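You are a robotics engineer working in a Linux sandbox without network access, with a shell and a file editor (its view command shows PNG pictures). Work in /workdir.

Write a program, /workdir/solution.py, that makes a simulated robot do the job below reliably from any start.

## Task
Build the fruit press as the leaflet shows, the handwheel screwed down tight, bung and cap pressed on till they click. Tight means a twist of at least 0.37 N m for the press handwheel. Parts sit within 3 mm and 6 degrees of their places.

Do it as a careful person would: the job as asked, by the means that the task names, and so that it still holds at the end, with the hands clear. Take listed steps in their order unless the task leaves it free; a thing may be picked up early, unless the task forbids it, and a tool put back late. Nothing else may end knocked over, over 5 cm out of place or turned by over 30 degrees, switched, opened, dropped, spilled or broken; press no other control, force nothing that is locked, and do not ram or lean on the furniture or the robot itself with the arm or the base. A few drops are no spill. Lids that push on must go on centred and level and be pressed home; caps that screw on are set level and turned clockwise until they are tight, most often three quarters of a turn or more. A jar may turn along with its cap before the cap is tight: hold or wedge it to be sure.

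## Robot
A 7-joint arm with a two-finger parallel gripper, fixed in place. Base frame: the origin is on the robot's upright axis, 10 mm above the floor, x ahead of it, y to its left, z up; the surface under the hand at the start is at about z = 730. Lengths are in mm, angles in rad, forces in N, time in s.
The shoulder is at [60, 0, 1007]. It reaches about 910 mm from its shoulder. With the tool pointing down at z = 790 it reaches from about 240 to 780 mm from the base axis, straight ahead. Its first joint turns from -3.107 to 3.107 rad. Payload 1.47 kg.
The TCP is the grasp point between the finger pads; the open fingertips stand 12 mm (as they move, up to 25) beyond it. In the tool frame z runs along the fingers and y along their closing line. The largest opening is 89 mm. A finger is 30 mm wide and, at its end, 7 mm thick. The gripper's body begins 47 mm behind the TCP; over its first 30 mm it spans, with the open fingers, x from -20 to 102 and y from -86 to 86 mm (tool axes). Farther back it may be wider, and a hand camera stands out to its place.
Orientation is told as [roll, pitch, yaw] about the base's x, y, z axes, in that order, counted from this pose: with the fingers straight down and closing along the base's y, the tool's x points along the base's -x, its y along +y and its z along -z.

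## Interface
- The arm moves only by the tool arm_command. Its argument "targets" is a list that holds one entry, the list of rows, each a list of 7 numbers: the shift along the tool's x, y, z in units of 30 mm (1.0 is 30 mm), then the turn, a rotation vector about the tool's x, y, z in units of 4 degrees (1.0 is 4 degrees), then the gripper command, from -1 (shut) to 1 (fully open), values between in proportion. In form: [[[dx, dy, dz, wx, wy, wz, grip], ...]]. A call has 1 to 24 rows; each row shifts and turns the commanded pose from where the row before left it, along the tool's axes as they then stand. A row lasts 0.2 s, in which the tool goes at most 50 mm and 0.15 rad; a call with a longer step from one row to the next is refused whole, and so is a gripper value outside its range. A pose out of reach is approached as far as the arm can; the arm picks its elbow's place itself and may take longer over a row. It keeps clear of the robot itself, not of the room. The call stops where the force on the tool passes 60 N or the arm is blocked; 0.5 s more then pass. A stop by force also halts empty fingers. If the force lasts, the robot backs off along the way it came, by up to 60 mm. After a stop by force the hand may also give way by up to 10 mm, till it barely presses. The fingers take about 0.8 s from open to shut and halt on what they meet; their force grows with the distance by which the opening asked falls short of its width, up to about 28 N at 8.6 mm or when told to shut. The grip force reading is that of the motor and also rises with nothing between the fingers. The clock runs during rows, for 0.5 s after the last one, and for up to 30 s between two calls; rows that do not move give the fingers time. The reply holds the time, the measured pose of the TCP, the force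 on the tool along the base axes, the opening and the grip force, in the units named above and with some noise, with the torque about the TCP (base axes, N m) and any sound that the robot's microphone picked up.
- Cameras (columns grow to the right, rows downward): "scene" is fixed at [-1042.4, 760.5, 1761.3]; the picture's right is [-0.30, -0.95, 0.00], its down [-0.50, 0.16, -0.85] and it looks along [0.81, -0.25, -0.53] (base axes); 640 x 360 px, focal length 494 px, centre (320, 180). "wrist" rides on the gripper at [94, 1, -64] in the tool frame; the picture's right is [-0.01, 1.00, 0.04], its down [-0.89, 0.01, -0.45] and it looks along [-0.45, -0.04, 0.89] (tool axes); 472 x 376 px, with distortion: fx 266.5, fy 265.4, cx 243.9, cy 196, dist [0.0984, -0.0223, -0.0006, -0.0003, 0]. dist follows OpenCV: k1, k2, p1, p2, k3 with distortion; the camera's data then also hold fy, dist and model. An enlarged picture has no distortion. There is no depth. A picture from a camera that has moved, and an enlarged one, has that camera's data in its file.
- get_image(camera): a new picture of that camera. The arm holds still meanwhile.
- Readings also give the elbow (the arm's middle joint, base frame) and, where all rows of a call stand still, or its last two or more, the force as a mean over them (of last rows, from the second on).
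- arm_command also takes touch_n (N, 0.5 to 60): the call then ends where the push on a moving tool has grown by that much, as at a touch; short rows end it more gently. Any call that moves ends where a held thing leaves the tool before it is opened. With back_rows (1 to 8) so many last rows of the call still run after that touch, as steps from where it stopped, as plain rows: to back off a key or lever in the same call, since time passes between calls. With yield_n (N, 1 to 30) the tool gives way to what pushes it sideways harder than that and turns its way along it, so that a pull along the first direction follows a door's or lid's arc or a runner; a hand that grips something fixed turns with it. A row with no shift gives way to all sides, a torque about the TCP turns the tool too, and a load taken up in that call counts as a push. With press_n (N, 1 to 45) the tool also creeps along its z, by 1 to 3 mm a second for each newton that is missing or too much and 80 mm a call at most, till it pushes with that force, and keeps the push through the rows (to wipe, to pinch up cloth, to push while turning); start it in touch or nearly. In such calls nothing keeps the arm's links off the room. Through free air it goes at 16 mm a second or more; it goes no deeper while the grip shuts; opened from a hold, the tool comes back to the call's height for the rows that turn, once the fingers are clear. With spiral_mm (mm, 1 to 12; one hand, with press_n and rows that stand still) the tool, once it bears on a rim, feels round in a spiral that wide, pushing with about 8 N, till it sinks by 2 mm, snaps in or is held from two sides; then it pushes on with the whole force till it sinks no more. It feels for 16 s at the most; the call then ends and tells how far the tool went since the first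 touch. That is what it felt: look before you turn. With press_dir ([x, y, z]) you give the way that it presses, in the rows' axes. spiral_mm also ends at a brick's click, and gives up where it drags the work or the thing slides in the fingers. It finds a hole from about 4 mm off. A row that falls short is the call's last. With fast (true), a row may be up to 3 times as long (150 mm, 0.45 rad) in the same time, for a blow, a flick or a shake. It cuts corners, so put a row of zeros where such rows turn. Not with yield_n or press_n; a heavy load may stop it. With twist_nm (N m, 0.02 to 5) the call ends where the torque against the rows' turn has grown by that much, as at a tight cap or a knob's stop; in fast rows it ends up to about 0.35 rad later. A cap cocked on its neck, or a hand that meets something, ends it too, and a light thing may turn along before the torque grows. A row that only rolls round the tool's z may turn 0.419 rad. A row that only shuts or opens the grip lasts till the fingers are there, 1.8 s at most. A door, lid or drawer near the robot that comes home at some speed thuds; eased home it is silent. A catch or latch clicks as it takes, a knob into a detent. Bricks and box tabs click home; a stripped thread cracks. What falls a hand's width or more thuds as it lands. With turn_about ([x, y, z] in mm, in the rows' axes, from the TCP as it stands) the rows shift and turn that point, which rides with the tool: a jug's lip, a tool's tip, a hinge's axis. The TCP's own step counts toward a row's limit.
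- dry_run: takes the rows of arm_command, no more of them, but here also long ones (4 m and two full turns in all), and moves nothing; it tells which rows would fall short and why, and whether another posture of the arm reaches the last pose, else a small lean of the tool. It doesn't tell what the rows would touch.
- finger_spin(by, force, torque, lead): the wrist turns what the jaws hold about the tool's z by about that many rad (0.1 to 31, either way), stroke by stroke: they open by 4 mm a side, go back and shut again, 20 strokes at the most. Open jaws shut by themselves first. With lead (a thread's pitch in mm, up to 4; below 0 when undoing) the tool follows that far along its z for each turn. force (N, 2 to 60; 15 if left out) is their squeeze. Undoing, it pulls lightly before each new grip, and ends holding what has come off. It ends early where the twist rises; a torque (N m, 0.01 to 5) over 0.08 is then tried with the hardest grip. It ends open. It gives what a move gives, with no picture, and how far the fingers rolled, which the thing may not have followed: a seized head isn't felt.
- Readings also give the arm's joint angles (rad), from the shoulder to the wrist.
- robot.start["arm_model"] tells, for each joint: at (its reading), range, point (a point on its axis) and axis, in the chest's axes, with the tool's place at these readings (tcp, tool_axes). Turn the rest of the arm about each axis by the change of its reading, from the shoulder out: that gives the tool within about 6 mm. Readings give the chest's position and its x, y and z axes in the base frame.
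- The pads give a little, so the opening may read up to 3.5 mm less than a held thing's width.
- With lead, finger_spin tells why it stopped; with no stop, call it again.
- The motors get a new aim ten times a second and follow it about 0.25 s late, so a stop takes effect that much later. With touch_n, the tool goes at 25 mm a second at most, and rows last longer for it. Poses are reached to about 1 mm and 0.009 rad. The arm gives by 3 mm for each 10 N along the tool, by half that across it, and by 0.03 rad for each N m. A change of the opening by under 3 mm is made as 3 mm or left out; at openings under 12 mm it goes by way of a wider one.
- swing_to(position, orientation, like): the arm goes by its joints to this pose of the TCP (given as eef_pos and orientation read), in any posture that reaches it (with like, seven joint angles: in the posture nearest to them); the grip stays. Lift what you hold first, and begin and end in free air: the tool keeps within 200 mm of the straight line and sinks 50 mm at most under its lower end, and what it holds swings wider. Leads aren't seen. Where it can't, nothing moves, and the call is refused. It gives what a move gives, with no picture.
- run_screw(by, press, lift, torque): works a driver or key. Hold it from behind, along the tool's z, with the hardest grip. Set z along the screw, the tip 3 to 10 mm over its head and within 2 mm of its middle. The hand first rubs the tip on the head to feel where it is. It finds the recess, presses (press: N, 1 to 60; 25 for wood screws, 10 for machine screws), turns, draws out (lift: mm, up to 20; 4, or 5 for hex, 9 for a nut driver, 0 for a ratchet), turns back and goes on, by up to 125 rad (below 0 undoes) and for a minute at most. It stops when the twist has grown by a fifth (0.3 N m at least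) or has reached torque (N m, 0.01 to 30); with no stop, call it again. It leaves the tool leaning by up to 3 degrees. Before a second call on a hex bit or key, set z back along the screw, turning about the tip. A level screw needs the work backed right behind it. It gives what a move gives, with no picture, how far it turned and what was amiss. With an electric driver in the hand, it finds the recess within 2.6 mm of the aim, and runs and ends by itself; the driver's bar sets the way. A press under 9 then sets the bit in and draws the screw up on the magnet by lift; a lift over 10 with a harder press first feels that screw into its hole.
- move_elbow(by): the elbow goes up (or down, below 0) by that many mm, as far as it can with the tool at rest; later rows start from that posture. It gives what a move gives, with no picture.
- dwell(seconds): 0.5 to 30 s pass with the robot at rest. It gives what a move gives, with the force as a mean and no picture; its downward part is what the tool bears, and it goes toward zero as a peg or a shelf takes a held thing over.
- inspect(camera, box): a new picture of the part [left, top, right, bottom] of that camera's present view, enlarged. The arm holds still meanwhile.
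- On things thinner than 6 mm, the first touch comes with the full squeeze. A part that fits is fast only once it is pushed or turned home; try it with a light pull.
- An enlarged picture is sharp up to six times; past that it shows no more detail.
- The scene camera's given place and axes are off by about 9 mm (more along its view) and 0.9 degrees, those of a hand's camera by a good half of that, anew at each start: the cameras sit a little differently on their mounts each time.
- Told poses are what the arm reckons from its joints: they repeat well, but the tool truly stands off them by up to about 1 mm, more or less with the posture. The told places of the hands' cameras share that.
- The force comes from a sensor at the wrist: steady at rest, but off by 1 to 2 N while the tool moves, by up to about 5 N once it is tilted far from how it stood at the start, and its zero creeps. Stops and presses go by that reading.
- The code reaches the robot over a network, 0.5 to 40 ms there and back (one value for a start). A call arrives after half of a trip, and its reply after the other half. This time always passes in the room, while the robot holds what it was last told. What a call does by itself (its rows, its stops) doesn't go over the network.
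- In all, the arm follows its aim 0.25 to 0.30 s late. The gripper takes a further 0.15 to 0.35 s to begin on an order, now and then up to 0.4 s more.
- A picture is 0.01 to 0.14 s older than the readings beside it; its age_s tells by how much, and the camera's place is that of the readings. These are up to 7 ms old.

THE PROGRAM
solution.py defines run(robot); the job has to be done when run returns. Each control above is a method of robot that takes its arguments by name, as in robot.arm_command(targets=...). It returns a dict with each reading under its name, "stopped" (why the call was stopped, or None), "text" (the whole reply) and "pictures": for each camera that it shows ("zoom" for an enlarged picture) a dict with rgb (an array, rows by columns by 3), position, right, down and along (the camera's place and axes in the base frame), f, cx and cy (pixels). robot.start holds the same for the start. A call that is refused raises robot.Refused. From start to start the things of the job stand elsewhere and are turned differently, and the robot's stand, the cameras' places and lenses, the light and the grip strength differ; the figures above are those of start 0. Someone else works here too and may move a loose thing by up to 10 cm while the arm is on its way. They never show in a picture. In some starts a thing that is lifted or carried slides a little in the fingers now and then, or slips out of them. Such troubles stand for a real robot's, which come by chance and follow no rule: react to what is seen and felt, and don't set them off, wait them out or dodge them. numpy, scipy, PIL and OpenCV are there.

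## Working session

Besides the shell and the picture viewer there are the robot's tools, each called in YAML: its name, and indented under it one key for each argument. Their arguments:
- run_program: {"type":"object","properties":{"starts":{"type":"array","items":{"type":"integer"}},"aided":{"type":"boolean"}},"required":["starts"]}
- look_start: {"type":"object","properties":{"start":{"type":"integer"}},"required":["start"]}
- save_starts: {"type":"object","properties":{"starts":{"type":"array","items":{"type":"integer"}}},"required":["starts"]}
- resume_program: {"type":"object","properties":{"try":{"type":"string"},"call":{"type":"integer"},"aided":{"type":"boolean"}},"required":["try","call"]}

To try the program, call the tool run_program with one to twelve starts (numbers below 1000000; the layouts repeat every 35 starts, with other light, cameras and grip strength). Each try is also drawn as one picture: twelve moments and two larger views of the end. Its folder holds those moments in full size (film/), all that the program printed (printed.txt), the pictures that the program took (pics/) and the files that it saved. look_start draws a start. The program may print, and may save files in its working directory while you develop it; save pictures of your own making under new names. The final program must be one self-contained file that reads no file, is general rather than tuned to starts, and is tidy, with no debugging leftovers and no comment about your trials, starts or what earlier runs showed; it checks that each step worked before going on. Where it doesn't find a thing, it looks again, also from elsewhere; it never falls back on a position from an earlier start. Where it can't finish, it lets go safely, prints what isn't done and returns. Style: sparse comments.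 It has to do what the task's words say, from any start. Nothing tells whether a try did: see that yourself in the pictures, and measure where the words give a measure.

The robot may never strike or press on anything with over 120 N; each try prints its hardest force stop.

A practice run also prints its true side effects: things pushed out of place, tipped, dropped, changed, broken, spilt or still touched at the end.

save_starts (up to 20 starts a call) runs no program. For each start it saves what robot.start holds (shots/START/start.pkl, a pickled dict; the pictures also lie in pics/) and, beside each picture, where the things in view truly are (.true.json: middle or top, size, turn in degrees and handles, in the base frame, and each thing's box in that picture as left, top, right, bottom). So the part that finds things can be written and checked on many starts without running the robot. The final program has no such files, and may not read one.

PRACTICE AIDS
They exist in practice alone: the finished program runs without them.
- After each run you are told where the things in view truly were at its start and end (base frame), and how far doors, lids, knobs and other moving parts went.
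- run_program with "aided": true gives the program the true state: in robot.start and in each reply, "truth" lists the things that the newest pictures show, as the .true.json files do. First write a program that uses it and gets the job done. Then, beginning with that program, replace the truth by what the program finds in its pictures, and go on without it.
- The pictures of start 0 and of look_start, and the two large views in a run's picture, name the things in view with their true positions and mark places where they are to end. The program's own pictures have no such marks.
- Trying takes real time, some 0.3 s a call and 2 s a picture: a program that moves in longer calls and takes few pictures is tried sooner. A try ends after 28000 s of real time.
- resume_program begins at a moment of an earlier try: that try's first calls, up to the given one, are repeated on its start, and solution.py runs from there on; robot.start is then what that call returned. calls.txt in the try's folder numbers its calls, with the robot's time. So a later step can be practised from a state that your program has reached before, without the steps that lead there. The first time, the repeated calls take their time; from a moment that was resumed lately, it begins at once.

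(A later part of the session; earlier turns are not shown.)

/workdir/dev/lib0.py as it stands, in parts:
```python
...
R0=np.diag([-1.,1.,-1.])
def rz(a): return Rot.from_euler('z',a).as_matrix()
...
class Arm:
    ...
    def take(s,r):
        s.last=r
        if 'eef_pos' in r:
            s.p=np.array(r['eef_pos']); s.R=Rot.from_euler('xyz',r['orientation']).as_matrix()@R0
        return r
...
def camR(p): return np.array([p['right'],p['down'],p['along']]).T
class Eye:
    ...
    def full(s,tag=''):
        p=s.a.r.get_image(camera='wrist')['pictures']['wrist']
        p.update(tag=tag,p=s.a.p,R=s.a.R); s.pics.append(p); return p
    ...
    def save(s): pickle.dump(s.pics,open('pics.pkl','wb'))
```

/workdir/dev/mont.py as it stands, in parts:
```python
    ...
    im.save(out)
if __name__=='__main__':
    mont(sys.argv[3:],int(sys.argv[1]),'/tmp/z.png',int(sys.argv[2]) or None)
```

```bash
cd /workdir; cat > dev/show.py <<'E'
import sys,pickle,numpy as np,cv2
def grid(ims,cols,out='/tmp/z.png',labels=None,scale=1):
    if scale!=1: ims=[cv2.resize(i,None,fx=scale,fy=scale,interpolation=cv2.INTER_AREA if scale<1 else cv2.INTER_CUBIC) for i in ims]
    H=max(i.shape[0] for i in ims);W=max(i.shape[1] for i in ims)
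    o=np.zeros((H*((len(ims)+cols-1)//cols),W*cols,3),np.uint8)
    for k,i in enumerate(ims):
        i=np.ascontiguousarray(i if i.ndim==3 else np.dstack([i]*3)).astype(np.uint8)
        if labels: cv2.putText(i,str(labels[k]),(2,12),0,0.45,(0,255,0),1)
        o[H*(k//cols):H*(k//cols)+i.shape[0],W*(k%cols):W*(k%cols)+i.shape[1]]=i
    cv2.imwrite(out,o[...,::-1])
def gam(i,g=0.6): return (255*(i/255.)**g).astype(np.uint8)
if __name__=='__main__':
    P=pickle.load(open(sys.argv[1]+'/pics.pkl','rb'))
    if len(sys.argv)==2: print([(i,p['tag']) for i,p in enumerate(P)])
    else:
        ids=[int(x) for x in sys.argv[3:]]
        grid([gam(P[i]['rgb'],0.75) for i in ids],int(sys.argv[2]),labels=ids)
E
python3 dev/show.py runs/007_start1;  python3 dev/show.py runs/007_start1 4 11 12 13 15 16 17 34 35 36 38 39 40 42 45 49 50
```

```text
[(0, 'g'), (1, 'g'), (2, 'cal'), (3, 'base'), (4, 'sock'), (5, 'drain'), (6, 'cal'), (7, 'base'), (8, 'sock'), (9, 'drain'), (10, 'cal'), (11, 'base'), (12, 'sock'), (13, 'drain'), (14, 'cal'), (15, 'base'), (16, 'sock'), (17, 'drain'), (18, 'cal'), (19, 'base'), (20, 'sock'), (21, 'drain'), (22, 'cal'), (23, 'base'), (24, 'sock'), (25, 'drain'), (26, 'cal'), (27, 'base'), (28, 'sock'), (29, 'drain'), (30, 'cal'), (31, 'base'), (32, 'sock'), (33, 'drain'), (34, 'bung'), (35, 'bung'), (36, 'ring'), (37, 'ring'), (38, 'cap'), (39, 'cap'), (40, 'rack'), (41, 'rack'), (42, 'hoop'), (43, 'hoop'), (44, 'grid'), (45, 'grid'), (46, 'block'), (47, 'block'), (48, 'plate'), (49, 'plate'), (50, 'wheel'), (51, 'wheel')]
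```

View /tmp/z.png

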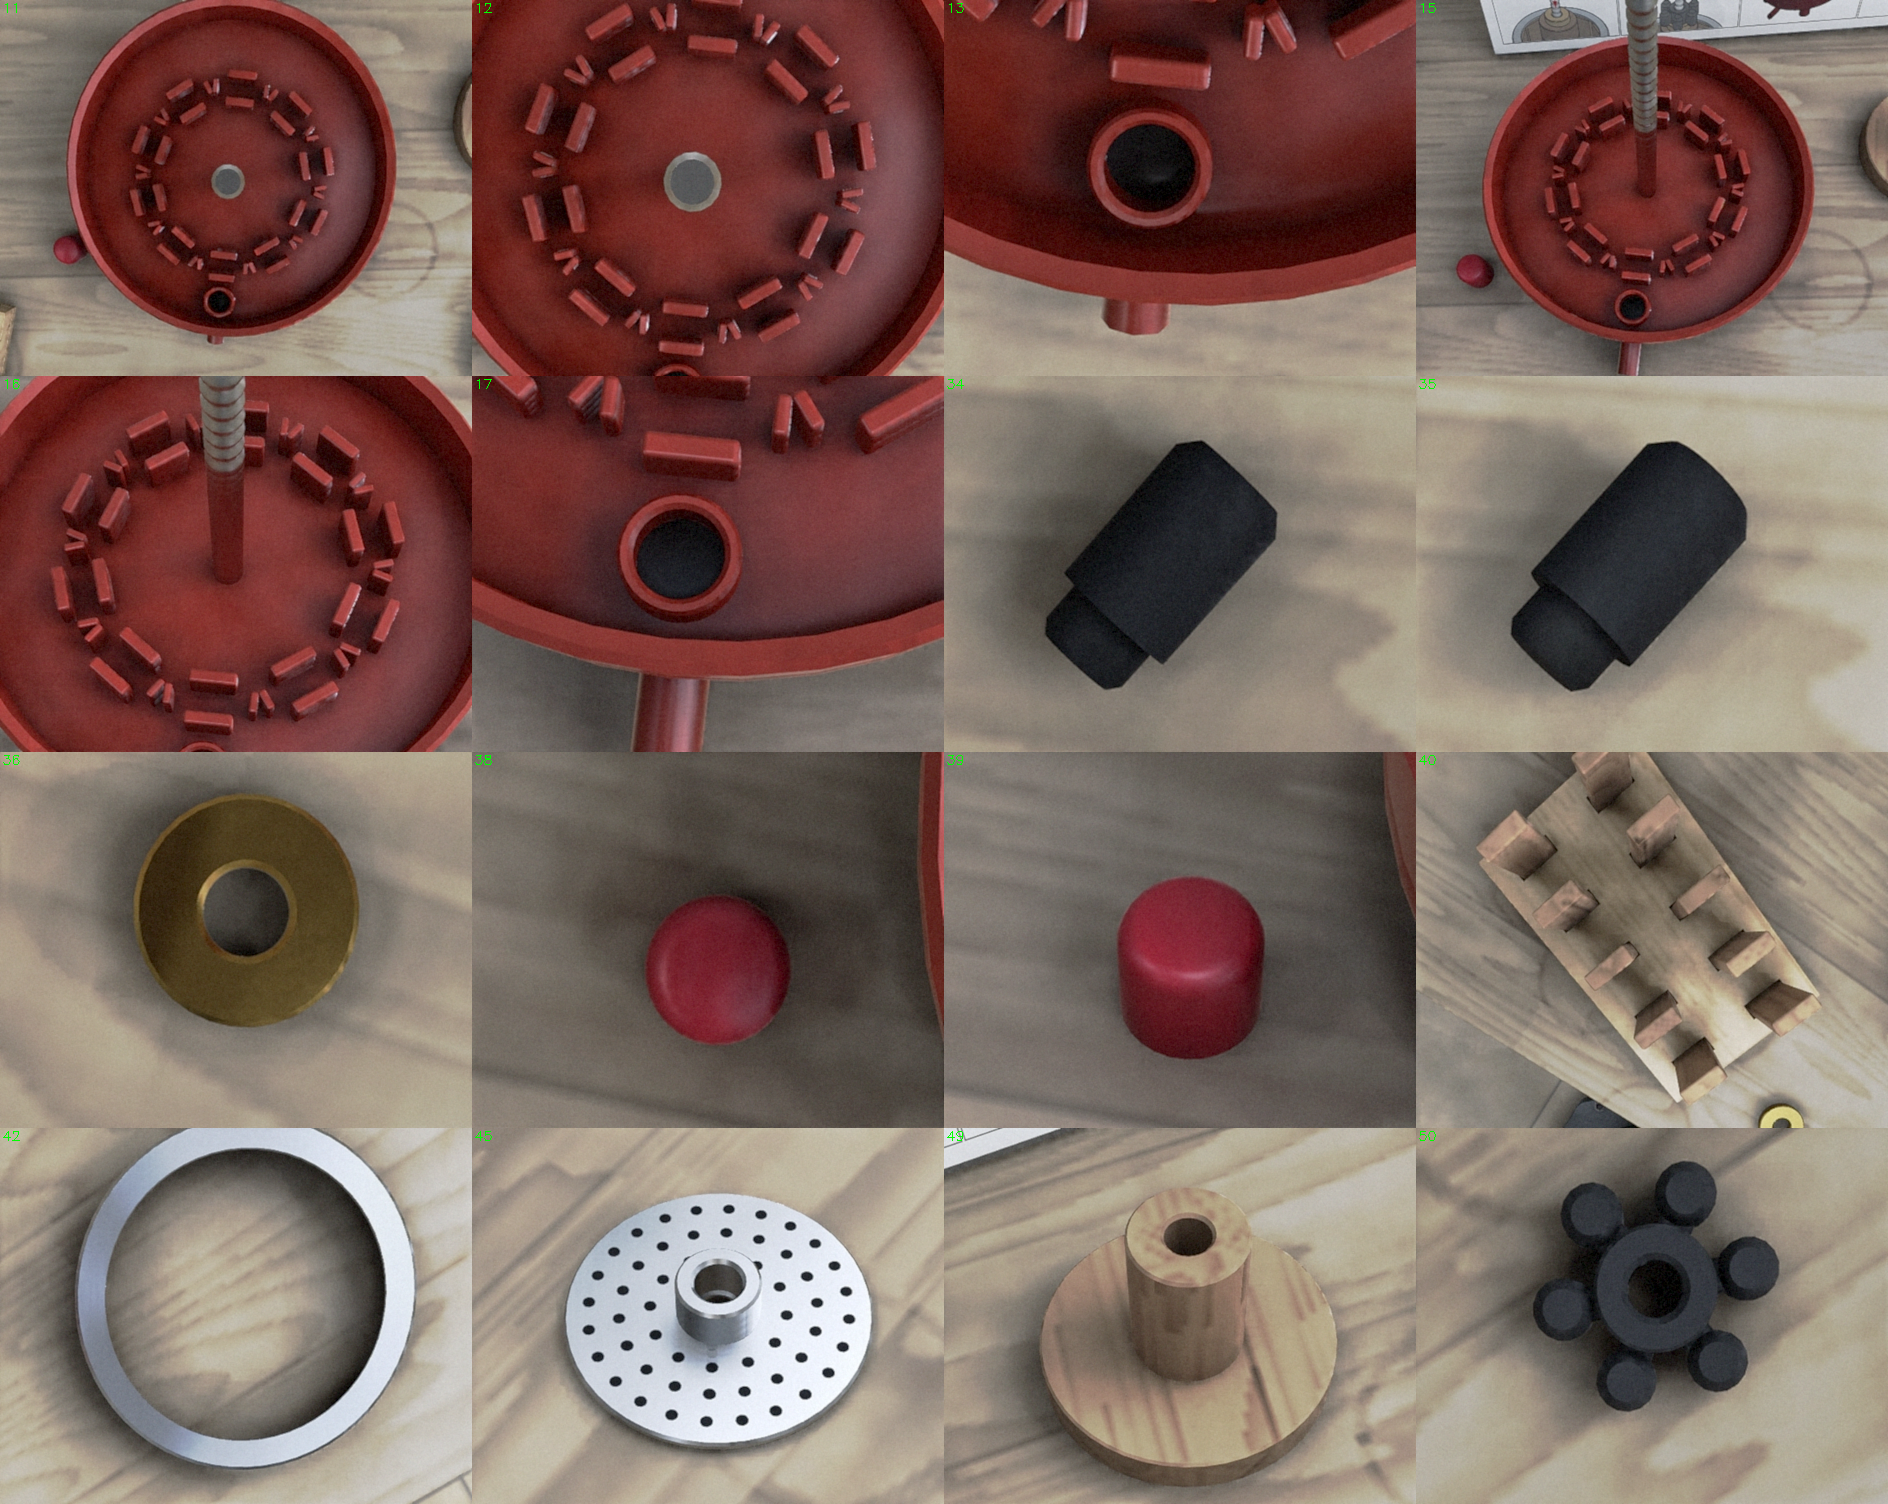

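```bash
cd /workdir; cat > /tmp/a.py <<'E'
import sys; sys.path.insert(0,'dev')
from show import *
from lib0 import *
P=pickle.load(open('runs/007_start1/pics.pkl','rb'))
def proj(p,X):
    c=(X-p['position'])@camR(p); return c[...,:2]/c[...,2:]*p['f']+[p['cx'],p['cy']]
ims=[]
for i,ax in ((0,0),(1,1)):
    p=P[i]
    a,b=np.meshgrid(np.arange(-120,120,1/2.4),np.arange(-200,40,1/2.4))
    X=p['p']+a[...,None]*p['R'][:,ax]+b[...,None]*p['R'][:,2]
    uv=proj(p,X).astype(np.float32)
    im=gam(cv2.remap(p['rgb'],uv[...,0],uv[...,1],cv2.INTER_CUBIC),0.5)
    for k in range(0,576,48): im[k,::3]=(0,255,0); im[::3,k]=(0,255,0)
    im[480]=(255,0,0); im[:,288]=(255,0,0)
    ims.append(im)
ims.append(np.vstack([np.hstack([gam(P[i]['rgb'][:,48:424]) for i in r]) for r in ((41,43),(47,51))]))
ims[-1]=cv2.resize(ims[-1],(576,576))
grid(ims,3)
E
python3 /tmp/a.py
```

```text
(no output)
```

View /tmp/z.png

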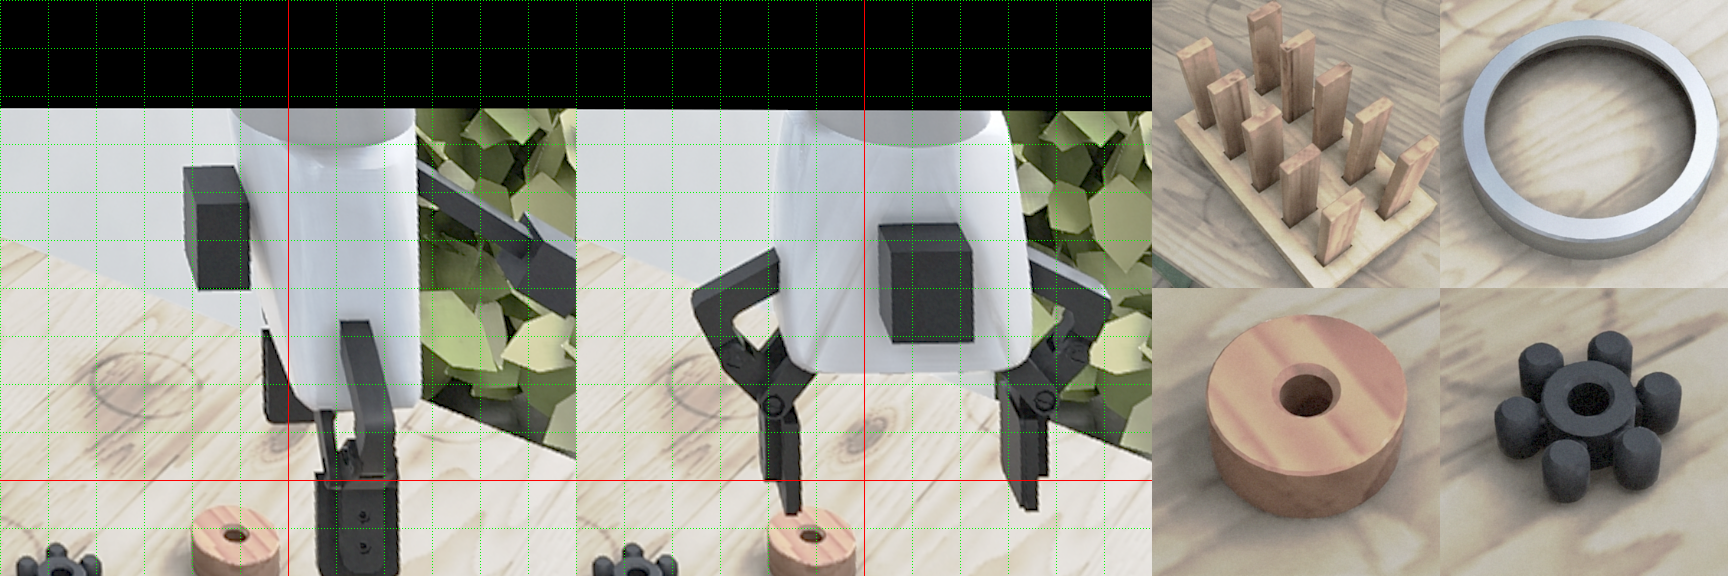

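```bash
cd /workdir; cat > dev/cal0.py <<'E'
import sys; sys.path.insert(0,'/workdir/dev')
from show import *
from lib0 import *
from scipy.optimize import least_squares
import scipy.ndimage as ndi
class View:
    def __init__(s,p,mount=None):
        s.rgb=p['rgb']; s.f=np.array([p['f'],p.get('fy',p['f'])]); s.c=np.array([p['cx'],p['cy']]); s.dist=p.get('dist')
        u,_,v=np.linalg.svd(camR(p)); s.R0=u@v; s.p0=np.array(p['position']); s.set(np.zeros(6) if mount is None else mount); s.tag=p.get('tag')
    def set(s,m):
        s.R=s.R0@Rot.from_rotvec(m[3:6]).as_matrix(); s.p=s.p0+s.R0@m[:3]
    def proj(s,X):
        c=(X-s.p)@s.R; xy=c[...,:2]/np.maximum(c[...,2:],1e-3)
        if s.dist is not None:
            k1,k2,p1,p2,k3=s.dist; x,y=xy[...,0],xy[...,1]; r=np.minimum(x*x+y*y,2.5); g=1+r*(k1+r*(k2+r*k3))
            xy=np.stack([x*g+2*p1*x*y+p2*(r+2*x*x),y*g+p1*(r+2*y*y)+2*p2*x*y],-1)
        return xy*s.f+s.c-OFF
    def sample(s,X,im=None):
        uv=s.proj(X).astype(np.float32); im=s.rgb if im is None else im
        ok=(uv[...,0]>1)&(uv[...,1]>1)&(uv[...,0]<im.shape[1]-2)&(uv[...,1]<im.shape[0]-2)
        return cv2.remap(im,uv[...,0],uv[...,1],cv2.INTER_CUBIC,borderMode=cv2.BORDER_REPLICATE),ok
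OFF=0.5
def plane(c,half,res,z):
    g=np.arange(-half,half+res/2,res); x,y=np.meshgrid(g+c[0],g+c[1]); return np.dstack([x,y,np.full_like(x,z)])
def texture(v,X):
    im,ok=v.sample(X); g=np.log(im.astype(np.float32).mean(2)+10)
    ok&=g>np.log(45)
    b=cv2.GaussianBlur(g,(0,0),0.9)-cv2.GaussianBlur(g,(0,0),3)
    return b/np.sqrt(cv2.GaussianBlur(b*b,(0,0),4)+1e-4),cv2.erode(ok.astype(np.uint8),np.ones((27,27),np.uint8))
def calib(V,c,z=740.):
    m=np.zeros(6); res=1.2;h=12
    for search in (22,5,3):
        for v in V: v.set(m)
        X=plane(c,300,res,z); T=[texture(v,X) for v in V]; M=[]
        for i,(a,oa) in enumerate(T):
            pts=cv2.goodFeaturesToTrack(a,150,0.05,14,mask=oa,blockSize=15)
            for x,y in pts[:,0].astype(int):
                k=h+search
                if min(x,y)<k or max(x,y)>=len(a)-k: continue
                for j,(b,ob) in enumerate(T):
                    if j==i or not ob[y,x]: continue
                    r=cv2.matchTemplate(b[y-k:y+k+1,x-k:x+k+1],a[y-h:y+h+1,x-h:x+h+1],cv2.TM_CCOEFF_NORMED)
                    _,best,_,(u,w)=cv2.minMaxLoc(r)
                    if best<0.7 or min(u,w)==0 or max(u,w)==2*search: continue
                    du=(r[w,u+1]-r[w,u-1])/(4*best-2*r[w,u+1]-2*r[w,u-1]+1e-9); dw=(r[w+1,u]-r[w-1,u])/(4*best-2*r[w+1,u]-2*r[w-1,u]+1e-9)
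                    A=X[y,x];B=A+[(u+du-search)*res,(w+dw-search)*res,0]
                    M.append((i,j,*((A-V[i].p)@V[i].R),*((B-V[j].p)@V[j].R)))
        M=np.array(M); I,J=M[:,0].astype(int),M[:,1].astype(int)
        def hits(x,d=None):
            for v in V: v.set(x)
            R=np.array([v.R for v in V]);p=np.array([v.p for v in V]);o=[]
            if d is not None:
                p=p+d[:,:3]; R=Rot.from_rotvec(d[:,3:]).as_matrix()@R
            for K,D in ((I,M[:,2:5]),(J,M[:,5:8])):
                dd=np.einsum('nij,nj->ni',R[K],D); o.append((p[K]+dd*((x[6]-p[K,2])/dd[:,2])[:,None])[:,:2])
            return (o[0]-o[1]).ravel()
        x=np.r_[m,z]
        for sc in ((5,1.5) if search>10 else (0.4,)):
            x=least_squares(hits,x,loss='cauchy',f_scale=sc,x_scale=[1,1,1,.003,.003,.003,1]).x
        m,z=x[:6],x[6]; e=hits(x)
        print(len(M),np.round(x,4),np.median(abs(e)))
    sg=np.array([.4,.4,.4,.001,.001,.001])
    def f2(y):
        e=hits(y[:7],y[7:].reshape(-1,6)*sg)/0.25
        return np.r_[np.sign(e)*np.sqrt(np.log1p(e*e)),y[7:]]
    y=least_squares(f2,np.r_[x,np.zeros(6*len(V))],x_scale='jac').x
    print(np.round(y[:7],4),np.median(abs(hits(y[:7],y[7:].reshape(-1,6)*sg))));print(np.round(y[7:].reshape(-1,6)*sg*[1,1,1,1e3,1e3,1e3],2))
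    return y[:6],y[6]
if __name__=='__main__':
    np.set_printoptions(suppress=True,linewidth=150)
    P=pickle.load(open('runs/007_start1/pics.pkl','rb'))
    V=[View(p) for p in P if p['tag']=='cal']
    t=time.time();calib(V,[611,-40]);print(time.time()-t)
    calib(V[::2]+[V[3]],[611,-40]);
    # consistency of zoom and full picture
    for OFF in (0,0.5):
      for k in (10,18):
        a,b,c=View(P[k]),View(P[k+1]),View(P[k+2]); X=plane([611,-40],70,0.3,795)
        g=[v.sample(X)[0].astype(np.float32).mean(2) for v in (a,b,c)]
        g=[cv2.GaussianBlur(x,(0,0),4) for x in g]
        print(OFF,[cv2.findTransformECC(g[2],x,np.eye(2,3,dtype=np.float32),cv2.MOTION_TRANSLATION)[1][:,2]*0.3 for x in g[:2]])
E
python3 dev/cal0.py
```

```text
1917 [  1.7027 -46.7247 177.0386  -0.0029   0.0028  -0.0107 775.4749] 0.5312263305851275
386 [ -0.8088 -22.3762  91.9825   0.       0.0041  -0.0014 761.8115] 0.33673742992053235
2019 [ -1.0062 -16.3138  69.2542  -0.001    0.0033  -0.0018 758.406 ] 0.2362844366457324
[  3.6838 -80.8222 300.0964  -0.0015   0.0044  -0.0099 793.9246] 0.0009000071858054071
[[ 0.29 -0.86  0.3  -0.   -0.   -0.  ]
 [-0.5   0.35  0.05  0.    0.    0.  ]
 [-1.17  1.15 -0.35  0.    0.   -0.  ]
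 [ 1.11 -0.83  0.72 -0.   -0.   -0.  ]
 [-0.34 -0.09 -0.25 -0.    0.   -0.  ]
 [ 0.44  0.06  0.13  0.   -0.    0.  ]
 [-0.68  0.65 -0.02  0.    0.   -0.  ]
 [ 0.84 -0.43 -0.59 -0.   -0.    0.  ]]
1.9256112575531006
658 [  0.7327 -40.8239 153.1526  -0.0055   0.0026  -0.0032 771.197 ] 0.504470895164502
245 [ -1.2605 -20.708   85.1088  -0.0008   0.0044  -0.0011 760.5988] 0.28640296787779107
730 [ -1.6236 -13.3297  57.3407  -0.0019   0.0035  -0.0002 756.7469] 0.19323554686027933
[  3.4017 -81.2656 300.3834  -0.0025   0.0031  -0.0046 792.8422] 0.0015558850857360085
[[ 0.57 -0.37  0.27 -0.   -0.   -0.  ]
 [-1.2   0.96 -0.39  0.01  0.01  0.  ]
 [ 0.07 -0.47 -0.29 -0.   -0.    0.  ]
 [-0.13  0.9  -0.    0.01  0.    0.  ]
 [ 0.69 -1.02  0.41 -0.01 -0.01 -0.  ]]
0 [array([0.38170418, 0.712317  ], dtype=float32), array([0.0838284 , 0.26096222], dtype=float32)]
0 [array([0.12483992, 0.667504  ], dtype=float32), array([0.04064838, 0.2935803 ], dtype=float32)]
0.5 [array([-0.07336755,  0.2868473 ], dtype=float32), array([-0.06764497,  0.12329871], dtype=float32)]
0.5 [array([0.2889228 , 0.06429781], dtype=float32), array([0.09143538, 0.10400242], dtype=float32)]
```

```bash
cd /workdir; python3 - <<'E'
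s=open('dev/cal0.py').read()
s=s.replace("return (o[0]-o[1]).ravel()","return ((o[0]-o[1])*(700/(p[I,2]+p[J,2]-2*x[6]))[:,None]).ravel()")
s=s[:s.index("if __name__")]+'''
import json
def load(f):
    p=json.load(open(f+'.json')); p['rgb']=cv2.imread(f+'.png')[...,::-1].copy(); return p
if __name__=='__main__':
    np.set_printoptions(suppress=True,linewidth=150)
    P=pickle.load(open('runs/007_start1/pics.pkl','rb'))
    V=[View(p) for p in P if p['tag']=='cal']+[View(load('runs/006_start1/pics/'+f)) for f in ('000_wrist','015_wrist','025_wrist')]
    t=time.time();calib(V,[560,-100]);print(time.time()-t)
    calib(V[::2]+[V[3],V[-2]],[560,-100]);
'''
open('dev/cal0.py','w').write(s)
E
python3 dev/cal0.py
cat > dev/e3.py <<'E'
def run(robot):
    a=Arm(robot); e=Eye(a)
    a.take(robot.dwell(seconds=0.5))
    e.full('f')
    for u,v in ((82,110),(300,300),(245,105)):
        for h in (188,94,47,31):
            p=robot.inspect(camera='wrist',box=[max(0,u-h),max(0,v-h),min(472,u+h),min(376,v+h)])['pictures']['zoom']; p['tag']='z'; e.pics.append(p)
    e.save()
E
cat dev/lib0.py dev/e3.py > solution.py
```

```text
3543 [ -2.6432   2.7141   0.8887  -0.0007   0.0032   0.0011 748.2144] 0.34805811016613464
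3599 [ -2.6325   2.6623   0.9182  -0.0008   0.0032   0.0009 748.1187] 0.2680304335810316
3418 [ -2.5939   2.638    0.9132  -0.0009   0.0031   0.0009 748.1245] 0.25603932019783393
[ -2.4908   2.4659   1.3779  -0.0011   0.0031   0.0005 747.8375] 0.17266244151662571
[[-0.25 -0.41  0.24 -0.65 -0.38 -0.44]
 [ 0.13  0.39  0.23 -1.39  0.37  0.36]
 [ 0.37  0.1  -0.06 -0.4   1.08  0.57]
 [-0.15  0.13 -0.24 -0.57  0.85  0.81]
 [-0.    0.05 -0.09 -0.77  0.76 -0.04]
 [ 0.12 -0.18  0.27  0.11  0.76 -0.33]
 [-0.21 -0.07 -0.01 -0.91 -0.46 -0.13]
 [ 0.17  0.08 -0.   -0.54  1.02 -0.05]
 [ 0.11  0.1  -0.2  -0.27  0.31  0.45]
 [-0.04 -0.39 -0.12 -0.34 -0.29  0.13]
 [-0.24  0.19 -0.01 -2.26 -0.18 -0.84]]
5.901437282562256
1684 [ -2.7265   3.0021   0.8056  -0.0002   0.0035   0.0008 748.3687] 0.35755841828337553
1690 [ -2.6492   2.9472   0.7863  -0.0004   0.0033   0.0005 748.3168] 0.28272385831198055
1626 [ -2.5989   2.9105   0.799   -0.0005   0.0032   0.0005 748.2896] 0.2741427317112729
[ -2.4842   2.4113   1.1379  -0.0012   0.0031   0.0002 747.5361] 0.1686354945567591
[[-0.04 -0.25  0.32 -0.24 -0.55 -0.51]
 [ 0.39  0.19  0.06 -0.21  0.7   0.49]
 [ 0.14  0.2  -0.06 -0.84  0.62  0.1 ]
 [-0.1  -0.12  0.21 -0.18 -0.82 -0.09]
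 [ 0.19  0.09 -0.08 -0.94  0.47  0.29]
 [-0.16  0.18 -0.14 -2.05  0.01 -0.95]
 [-0.29  0.15 -0.26 -0.22  0.4   0.84]
 [-0.12 -0.44 -0.04 -0.16 -0.63  0.12]]
```

run_program:
  starts: [1]

```text
start 1: the program ran to its end; ended at 1 s after 14 calls; force stops 0; side effects: none; picture: runs/008_start1/film.png
truly, at the start (base frame, mm): oak stave middle [492.0, 366.0, 800.0], turned 160.0 degrees; oak stave middle [478.0, 326.0, 800.0], turned 160.0 degrees; oak stave middle [463.0, 285.0, 800.0], turned 160.0 degrees; oak stave middle [449.0, 245.0, 800.0], turned 160.0 degrees; oak stave middle [434.0, 205.0, 800.0], turned 160.0 degrees; oak stave middle [554.0, 344.0, 800.0], turned 160.0 degrees; oak stave middle [539.0, 304.0, 800.0], turned 160.0 degrees; oak stave middle [525.0, 263.0, 800.0], turned 160.0 degrees; oak stave middle [510.0, 223.0, 800.0], turned 160.0 degrees; oak stave middle [495.0, 182.0, 800.0], turned 160.0 degrees; basket hoop middle [458.0, -304.0, 758.0], turned 29.0 degrees; drain grid middle [462.0, -535.0, 756.0], turned -179.0 degrees; pressing plate middle [647.0, -251.0, 779.0], turned -10.0 degrees; pressing block middle [614.0, -372.0, 758.0], turned 0.0 degrees; pressing block middle [653.0, -510.0, 758.0], turned -29.0 degrees; thrust ring middle [420.0, 112.0, 752.0], turned -149.0 degrees
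truly, at the end (base frame, mm): oak stave middle [492.0, 366.0, 800.0], turned 160.0 degrees; oak stave middle [478.0, 326.0, 800.0], turned 160.0 degrees; oak stave middle [463.0, 285.0, 800.0], turned 160.0 degrees; oak stave middle [449.0, 245.0, 800.0], turned 160.0 degrees; oak stave middle [434.0, 205.0, 800.0], turned 160.0 degrees; oak stave middle [554.0, 344.0, 800.0], turned 160.0 degrees; oak stave middle [539.0, 304.0, 800.0], turned 160.0 degrees; oak stave middle [525.0, 263.0, 800.0], turned 160.0 degrees; oak stave middle [510.0, 223.0, 800.0], turned 160.0 degrees; oak stave middle [495.0, 182.0, 800.0], turned 160.0 degrees; basket hoop middle [458.0, -304.0, 758.0], turned 29.0 degrees; drain grid middle [462.0, -535.0, 756.0], turned -179.0 degrees; pressing plate middle [647.0, -251.0, 779.0], turned -10.0 degrees; pressing block middle [614.0, -372.0, 758.0], turned 0.0 degrees; pressing block middle [653.0, -510.0, 758.0], turned -29.0 degrees; thrust ring middle [420.0, 112.0, 752.0], turned -149.0 degrees
```

```bash
cd /workdir; cat > /tmp/a.py <<'E'
import sys; sys.path.insert(0,'dev')
import cal0
from cal0 import *
np.set_printoptions(suppress=True,linewidth=150,precision=2)
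P=pickle.load(open('runs/008_start1/pics.pkl','rb'))
cal0.OFF=0
for g in range(3):
    z=View(P[4+4*g])
    for k in [0,1+4*g,2+4*g,3+4*g]:
        v=View(P[k])
        u,w=np.meshgrid(np.arange(472.),np.arange(376.))
        X=z.p+np.dstack([(u-z.c[0])/z.f[0],(w-z.c[1])/z.f[0],np.ones_like(u)])@z.R.T*300
        m=z.f[0]/v.f[0]
        a=cv2.GaussianBlur(z.rgb.astype(np.float32).mean(2),(0,0),m*1.4); b=cv2.GaussianBlur(v.sample(X)[0].astype(np.float32).mean(2),(0,0),m*1.1)
        W=cv2.findTransformECC(a,b,np.eye(2,3,dtype=np.float32),cv2.MOTION_TRANSLATION)[1]
        print(g,k,round(m,2),W[:,2]/(m-1))
E
python3 /tmp/a.py
```

```text
0 0 6.17 [-0.65 -0.1 ]
0 1 4.78 [-0.46 -0.4 ]
0 2 3.01 [-0.49 -0.38]
0 3 1.51 [-0.27 -0.21]
1 0 6.23 [-0.47 -0.44]
1 5 4.61 [-0.51 -0.77]
1 6 2.73 [-0.56 -0.72]
1 7 1.51 [-0.73 -0.88]
2 0 6.16 [-0.39  0.06]
2 9 4.77 [-0.23  0.11]
2 10 3.01 [-0.3  -0.16]
2 11 1.51 [-0.14  0.03]
```

```bash
cd /workdir; cat > dev/meas.py <<'E'
import sys; sys.path.insert(0,'/workdir/dev')
from cal0 import *
np.set_printoptions(suppress=True,linewidth=150,precision=2)
M1=np.array([-2.55,2.55,1.1,-0.001,0.0031,0.0007])
def circ(c,r,n=90):
    a=np.arange(n)*2*np.pi/n; u=np.c_[np.cos(a),np.sin(a),0*a]
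    return np.asarray(c)+r*u,np.c_[-u[:,1],u[:,0],0*a]
def seg(a,b,n=5):
    a,b=np.asarray(a,float),np.asarray(b,float); t=(np.arange(n)+.5)/n
    return a+t[:,None]*(b-a),np.tile((b-a)/np.linalg.norm(b-a),(n,1))
def cat(L): return np.vstack([l[0] for l in L]),np.vstack([l[1] for l in L])
def fit(V,model,x,ranges=(3,1.5,0.8),pol=0,verbose=True):
    x=np.array(x,float)
    for rg in ranges:
        obs=[]
        for v in V:
            if not hasattr(v,'sm'): v.sm=cv2.GaussianBlur(np.sqrt(v.rgb.astype(np.float32)+8),(0,0),1.0)
            X,T=model(x,v); uv=v.proj(X); t=v.proj(X+T*.1)-uv; t/=np.linalg.norm(t,axis=1)[:,None]; n=np.c_[-t[:,1],t[:,0]]
            k=rg*v.f[0]/np.linalg.norm(X.mean(0)-v.p); s=np.arange(-max(k,1.5)-.5,max(k,1.5)+.6,.25)
            q=(uv[:,None]+s[None,:,None]*n[:,None]).astype(np.float32)
            pr=cv2.remap(v.sm,q[...,0],q[...,1],cv2.INTER_CUBIC)
            d=pr[:,4:]-pr[:,:-4]; g=np.linalg.norm(d,axis=2) if not pol else pol*d.mean(2); i=g.argmax(1)
            ok=(i>0)&(i<g.shape[1]-1)&(uv[:,0]>k+2)&(uv[:,1]>k+2)&(uv[:,0]<469-k)&(uv[:,1]<373-k)&(g.max(1)>0.1)
            obs.append((ok,uv+s[2:-2][i][:,None]*n,n))
        def f(x): return np.concatenate([((v.proj(model(x,v)[0])-e)*n).sum(1)[ok] for v,(ok,e,n) in zip(V,obs)])
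        x=least_squares(f,x,loss='cauchy',f_scale=.7,x_scale='jac').x
    if verbose: print(x,'n',len(f(x)),'med px',round(np.median(abs(f(x))),2))
    return x
def draw(v,X,im=None):
    im=gam(v.rgb,0.7).copy() if im is None else im
    for u in v.proj(X):
        if 0<=u[0]<471 and 0<=u[1]<375: im[int(u[1]+.5),int(u[0]+.5)]=(0,255,0)
    return im
E
cat > /tmp/a.py <<'E'
import sys; sys.path.insert(0,'dev')
from meas import *
P=pickle.load(open('runs/007_start1/pics.pkl','rb'))
G=lambda t:[View(p,M1) for p in P if p['tag']==t]
cm=lambda x,v:circ(x[:3],x[3])
B=G('base');S=G('sock');D=G('drain')
print('rim in');rim=fit(B,cm,[611,-40,805,103],(10,5,3,1.5,.8),pol=1)
print('rim out');fit(B,cm,rim+[0,0,0,4],(2,1,.8))
print('drain');d=fit(D,cm,[525,-28,795,8],(5,3,1.5,.6),pol=1)
print('drain out');fit(D,cm,d+[0,0,1,3],(1.5,.6),pol=-1)
# plane sweep on wall tops
for z in np.arange(780,802,2.):
    X=plane(rim,75,.3,z); I=np.array([cv2.GaussianBlur(np.sqrt(v.sample(X)[0].astype(np.float32)).mean(2),(0,0),1.5) for v in S]); I=np.array([i-cv2.GaussianBlur(i,(0,0),5) for i in I])
    r=np.hypot(*(X[...,:2]-rim[:2]).transpose(2,0,1)); m=(r>45)&(r<70)
    print(z,round(float((I.mean(0)[m]**2).mean()/(I[:,m]**2).mean()),3),end='; ')
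E
python3 /tmp/a.py
```

```text
rim in
[607.13 -36.18 811.36 102.07] n 354 med px 0.52
rim out
[609.03 -34.94 805.19 107.4 ] n 384 med px 0.42
drain
[524.95 -21.09 792.49   8.96] n 613 med px 0.76
drain out
[524.99 -20.5  793.54  11.  ] n 655 med px 0.51
780.0 0.363; 782.0 0.36; 784.0 0.352; 786.0 0.346; 788.0 0.348; 790.0 0.366; 792.0 0.42; 794.0 0.533; 796.0 0.648; 798.0 0.624; 800.0 0.486; 
```

```bash
cd /workdir; cat >> dev/meas.py <<'E'
def rzmap(V,c,rs,zs,n=72):
    a=np.arange(n)*2*np.pi/n; out=np.zeros((len(zs),len(rs)))
    for v in V:
        sm=cv2.GaussianBlur(np.sqrt(v.rgb.astype(np.float32)+8),(0,0),.8)
        for i,z in enumerate(zs):
            X=np.dstack([c[0]+np.outer(np.cos(a),rs),c[1]+np.outer(np.sin(a),rs),np.full((n,len(rs)),z)])
            im,ok=v.sample(X,sm); g=np.linalg.norm(np.gradient(im,axis=1),axis=2)
            out[i]+=(np.sqrt(g)*ok).sum(0)/np.maximum(ok.sum(0),1)
    return out
def rzshow(V,c,r0,r1,z0,z1,px=400):
    st=max(r1-r0,z1-z0)/160; rs=np.arange(r0,r1,st); zs=np.arange(z1,z0,-st); o=rzmap(V,c,rs,zs)
    pk=np.argwhere((o==ndi.maximum_filter(o,9))&(o>np.percentile(o,85)))
    pk=sorted(pk,key=lambda p:-o[p[0],p[1]])[:8]; print([(round(float(rs[j]),1),round(float(zs[i]),1),round(float(o[i,j]/o.mean()),2)) for i,j in pk])
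    return cv2.resize(((o-o.min())/np.ptp(o))**2*255,None,fx=px/160,fy=px/160).astype(np.uint8)
E
cat > /tmp/a.py <<'E'
import sys; sys.path.insert(0,'dev')
from meas import *
from scipy.optimize import minimize
P=pickle.load(open('runs/007_start1/pics.pkl','rb'))
G=lambda t:[View(p,M1) for p in P if p['tag']==t]
cm=lambda x,v:circ(x[:3],x[3])
B=G('base');S=G('sock');D=G('drain')
def avg(x,res=.4):
    u,w=np.meshgrid(np.arange(-20,20.01,res),np.arange(75,39.99,-res)); o=0;n=0
    for k in range(10):
        a=x[3]+k*np.pi/5
        X=np.dstack([x[0]+w*np.cos(a)-u*np.sin(a),x[1]+w*np.sin(a)+u*np.cos(a),0*u+x[2]])
        for v in S:
            im,ok=v.sample(X); o=o+im*ok[...,None].astype(float); n=n+ok[...,None]
    return o/n
def sc(x):
    g=avg([*x,np.radians(170)])[...,0]; return -np.mean((g-cv2.GaussianBlur(g,(0,0),2))**2)
x=minimize(sc,[609,-35,796.8],method='Nelder-Mead',options=dict(initial_simplex=np.array([609,-35,796.8])+np.vstack([np.zeros(3),np.eye(3)]),xatol=.02,fatol=.01)).x;print(x)
yaw=np.arctan2(-20.6-x[1],525-x[0]);print(np.degrees(yaw))
A=avg([*x,yaw],.1); 
def edges(p,x0,d):
    g=np.gradient(p); return [(round(x0+d*i,1),round(float(g[i]),1)) for i in range(2,len(g)-2) if abs(g[i])==abs(g[max(0,i-4):i+5]).max() and abs(g[i])>.8]
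print(edges(A[:,160:240,0].mean(1),75,-.1)); 
for r in (66,58,49.5): print(edges(A[int((75-r)*10)-10:int((75-r)*10)+10,:,0].mean(0),-20,.1))
grid([np.clip(A*1.8,0,255),rzshow(B,x,90,120,780,815),rzshow(D,[525,-20.6],0,20,778,798),rzshow(B,x,0,40,935,975)],4)
print('rim in');rim=fit(B,cm,[*x[:2],808,102],(1.5,.8),pol=1)
E
python3 /tmp/a.py
```

```text
[609.42 -34.33 797.1 ]
170.76337859020842
[(73.8, -0.9), (68.6, 5.8), (64.1, -6.9), (61.3, -0.8), (52.4, 8.2), (47.9, -5.9), (45.7, -1.1)]
[(-8.7, 4.9), (8.9, -5.2)]
[(-17.6, 8.0), (-15.2, -5.4), (-14.2, -4.6), (14.3, 4.6), (15.3, 5.4), (17.8, -7.6)]
[(-8.8, 6.3), (9.1, -6.4)]
[(102.7, 801.9, 2.6), (98.5, 814.1, 2.18), (108.8, 800.8, 2.16), (107.9, 786.3, 1.96), (113.4, 787.7, 1.87), (103.6, 815.0, 1.85)]
[(11.0, 793.6, 2.5), (8.5, 792.8, 2.4), (9.0, 791.0, 2.22), (9.6, 793.6, 2.17), (11.5, 792.0, 2.15), (10.2, 796.6, 1.9), (9.8, 788.2, 1.89), (10.4, 790.6, 1.72)]
[(6.2, 935.8, 2.39), (4.5, 940.5, 2.34), (4.8, 938.2, 2.2), (4.8, 936.2, 2.14), (6.0, 939.2, 2.08), (6.0, 942.5, 1.96), (4.8, 955.2, 1.64), (4.8, 958.2, 1.64)]
rim in
[609.57 -34.21 801.71 102.74] n 662 med px 0.23
```

View /tmp/z.png

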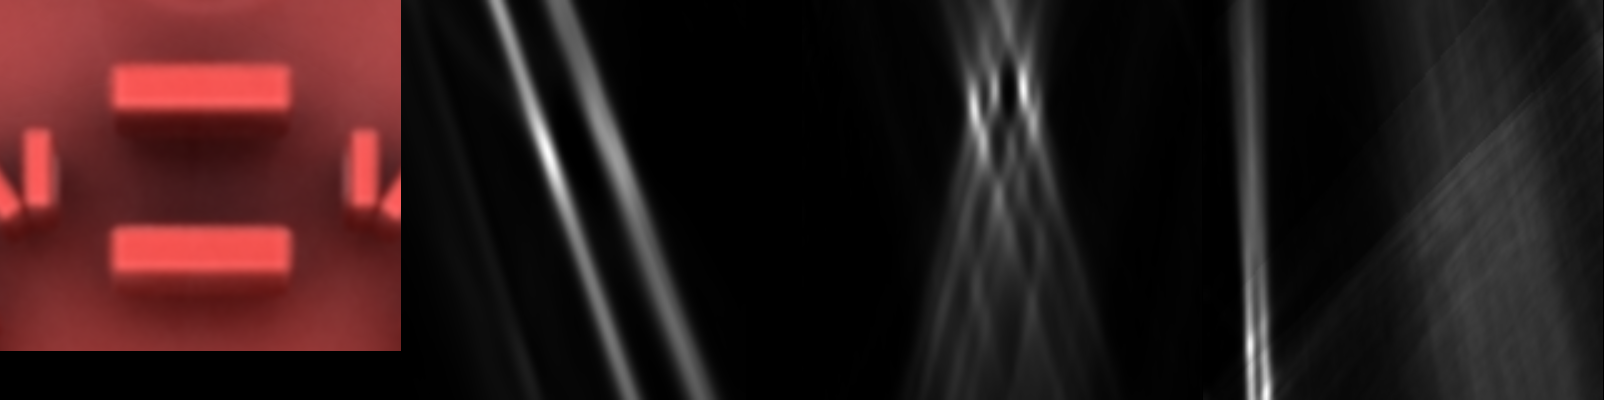

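```bash
cd /workdir; cat > /tmp/a.py <<'E'
import sys; sys.path.insert(0,'dev')
from meas import *
P=pickle.load(open('runs/007_start1/pics.pkl','rb'))
G=lambda t:[View(p,M1) for p in P if p['tag']==t]
cm=lambda x,v:circ(x[:3],x[3])
for nm,c,r,h in (('ring',[420,112,756],7,10),('hoop',[458,-304,769],59,25),('grid',[462,-535,764],7.5,20),('block',[614,-372,768],26,25),('plate',[647,-251,809],7.5,65)):
    print(nm); V=G(nm); x=fit(V,cm,c+[r],(3,1.5,.8)); rzshow(V,x,0 if nm!='hoop' else 45,dict(ring=22,hoop=80,grid=50,block=30,plate=55)[nm],745,748+h)
ims=[]
for nm,c,z in (('bung',[409,22],759),('cap',[573,97],768),('wheel',[719,-420],768)):
    for v in G(nm):
        im=gam(v.sample(plane(c,40,.2,z))[0],.5); im[::50,::2]=(0,255,0); im[::2,::50]=(0,255,0); ims.append(im); print(v.p-[*c,z])
grid(ims,3)
E
python3 /tmp/a.py
cat > dev/e4.py <<'E'
def run(robot):
    a=Arm(robot); rng=np.random.default_rng(0)
    cp,cR=a.p.copy(),a.R.copy()
    def go(p,R,tag='',**k):
        nonlocal cp,cR
        a.p,a.R=cp,cR
        r=a.go(p,R,**k); cp,cR=np.array(p,float),R
        print(tag,np.round(cp,1),np.round(a.p-cp,1),np.round(1e3*Rot.from_matrix(a.R@cR.T).as_rotvec()),r['joint angles'],r['t'])
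    R=rz(2.5)@R0
    go([450,-200,1000],R)
    for i in range(2):
        r=robot.dwell(seconds=1); print(r['eef_pos'],r['orientation'])
    for k in range(2):
        for z in (950,940,935,933,932,931,930): go([450,-200,z],R)
    for i in range(8): go([450+.3*i,-200,930],R)
    for i in range(3):
        go([450,-200,950],R); go([450,-200,930],R,'slow',step=2)
    go([450,-200,950],R); go([450,-200,930],R,'touch',touch_n=5)
    go([450,-200,950],R); go([450,-200,930],R,'touch',touch_n=5)
E
cat dev/lib0.py dev/e4.py > solution.py
```

```text
ring
[420.74 113.05 756.08   6.68] n 162 med px 0.64
[(6.7, 756.1, 2.62), (17.3, 756.3, 2.38), (7.7, 757.4, 2.15), (6.7, 753.5, 2.11), (6.9, 746.0, 1.73), (17.3, 749.6, 1.7), (17.5, 745.2, 1.59)]
hoop
[ 458.53 -304.84  765.94   56.41] n 146 med px 0.19
[(55.9, 769.1, 3.79), (56.2, 766.7, 3.38), (66.9, 769.1, 3.05), (69.5, 759.9, 1.88), (70.8, 752.0, 1.75), (70.6, 750.5, 1.74), (59.9, 752.0, 1.73), (60.8, 748.9, 1.65)]
grid
[ 461.49 -535.89  763.5     7.26] n 174 med px 0.75
[(7.2, 763.0, 3.48), (44.4, 750.8, 2.55), (7.5, 758.9, 2.52), (7.5, 757.1, 2.5), (11.9, 764.2, 2.44), (0.0, 754.6, 2.34), (7.5, 751.1, 2.34), (7.8, 745.2, 2.33)]
block
[ 613.84 -372.4   767.32   26.21] n 176 med px 0.76
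[(6.9, 766.2, 3.6), (0.0, 757.6, 2.74), (7.3, 749.0, 2.65), (26.2, 767.2, 2.61), (8.8, 768.7, 2.59), (7.5, 745.2, 2.45), (7.3, 754.4, 2.39), (7.3, 756.7, 2.36)]
plate
[ 646.75 -251.62  808.37    6.93] n 176 med px 0.36
[(6.8, 808.3, 4.24), (7.2, 793.0, 3.09), (7.2, 800.7, 2.89), (7.6, 779.4, 2.69), (7.6, 782.4, 2.61), (7.6, 785.4, 2.6), (48.9, 761.2, 2.58), (0.0, 800.7, 2.44)]
[ -1.98   3.31 330.04]
[-77.    -1.68 307.38]
[ -3.05   2.14 319.44]
[-203.94  -35.4   246.73]
[ -0.19   3.65 320.14]
[-172.8   113.91  246.83]
```

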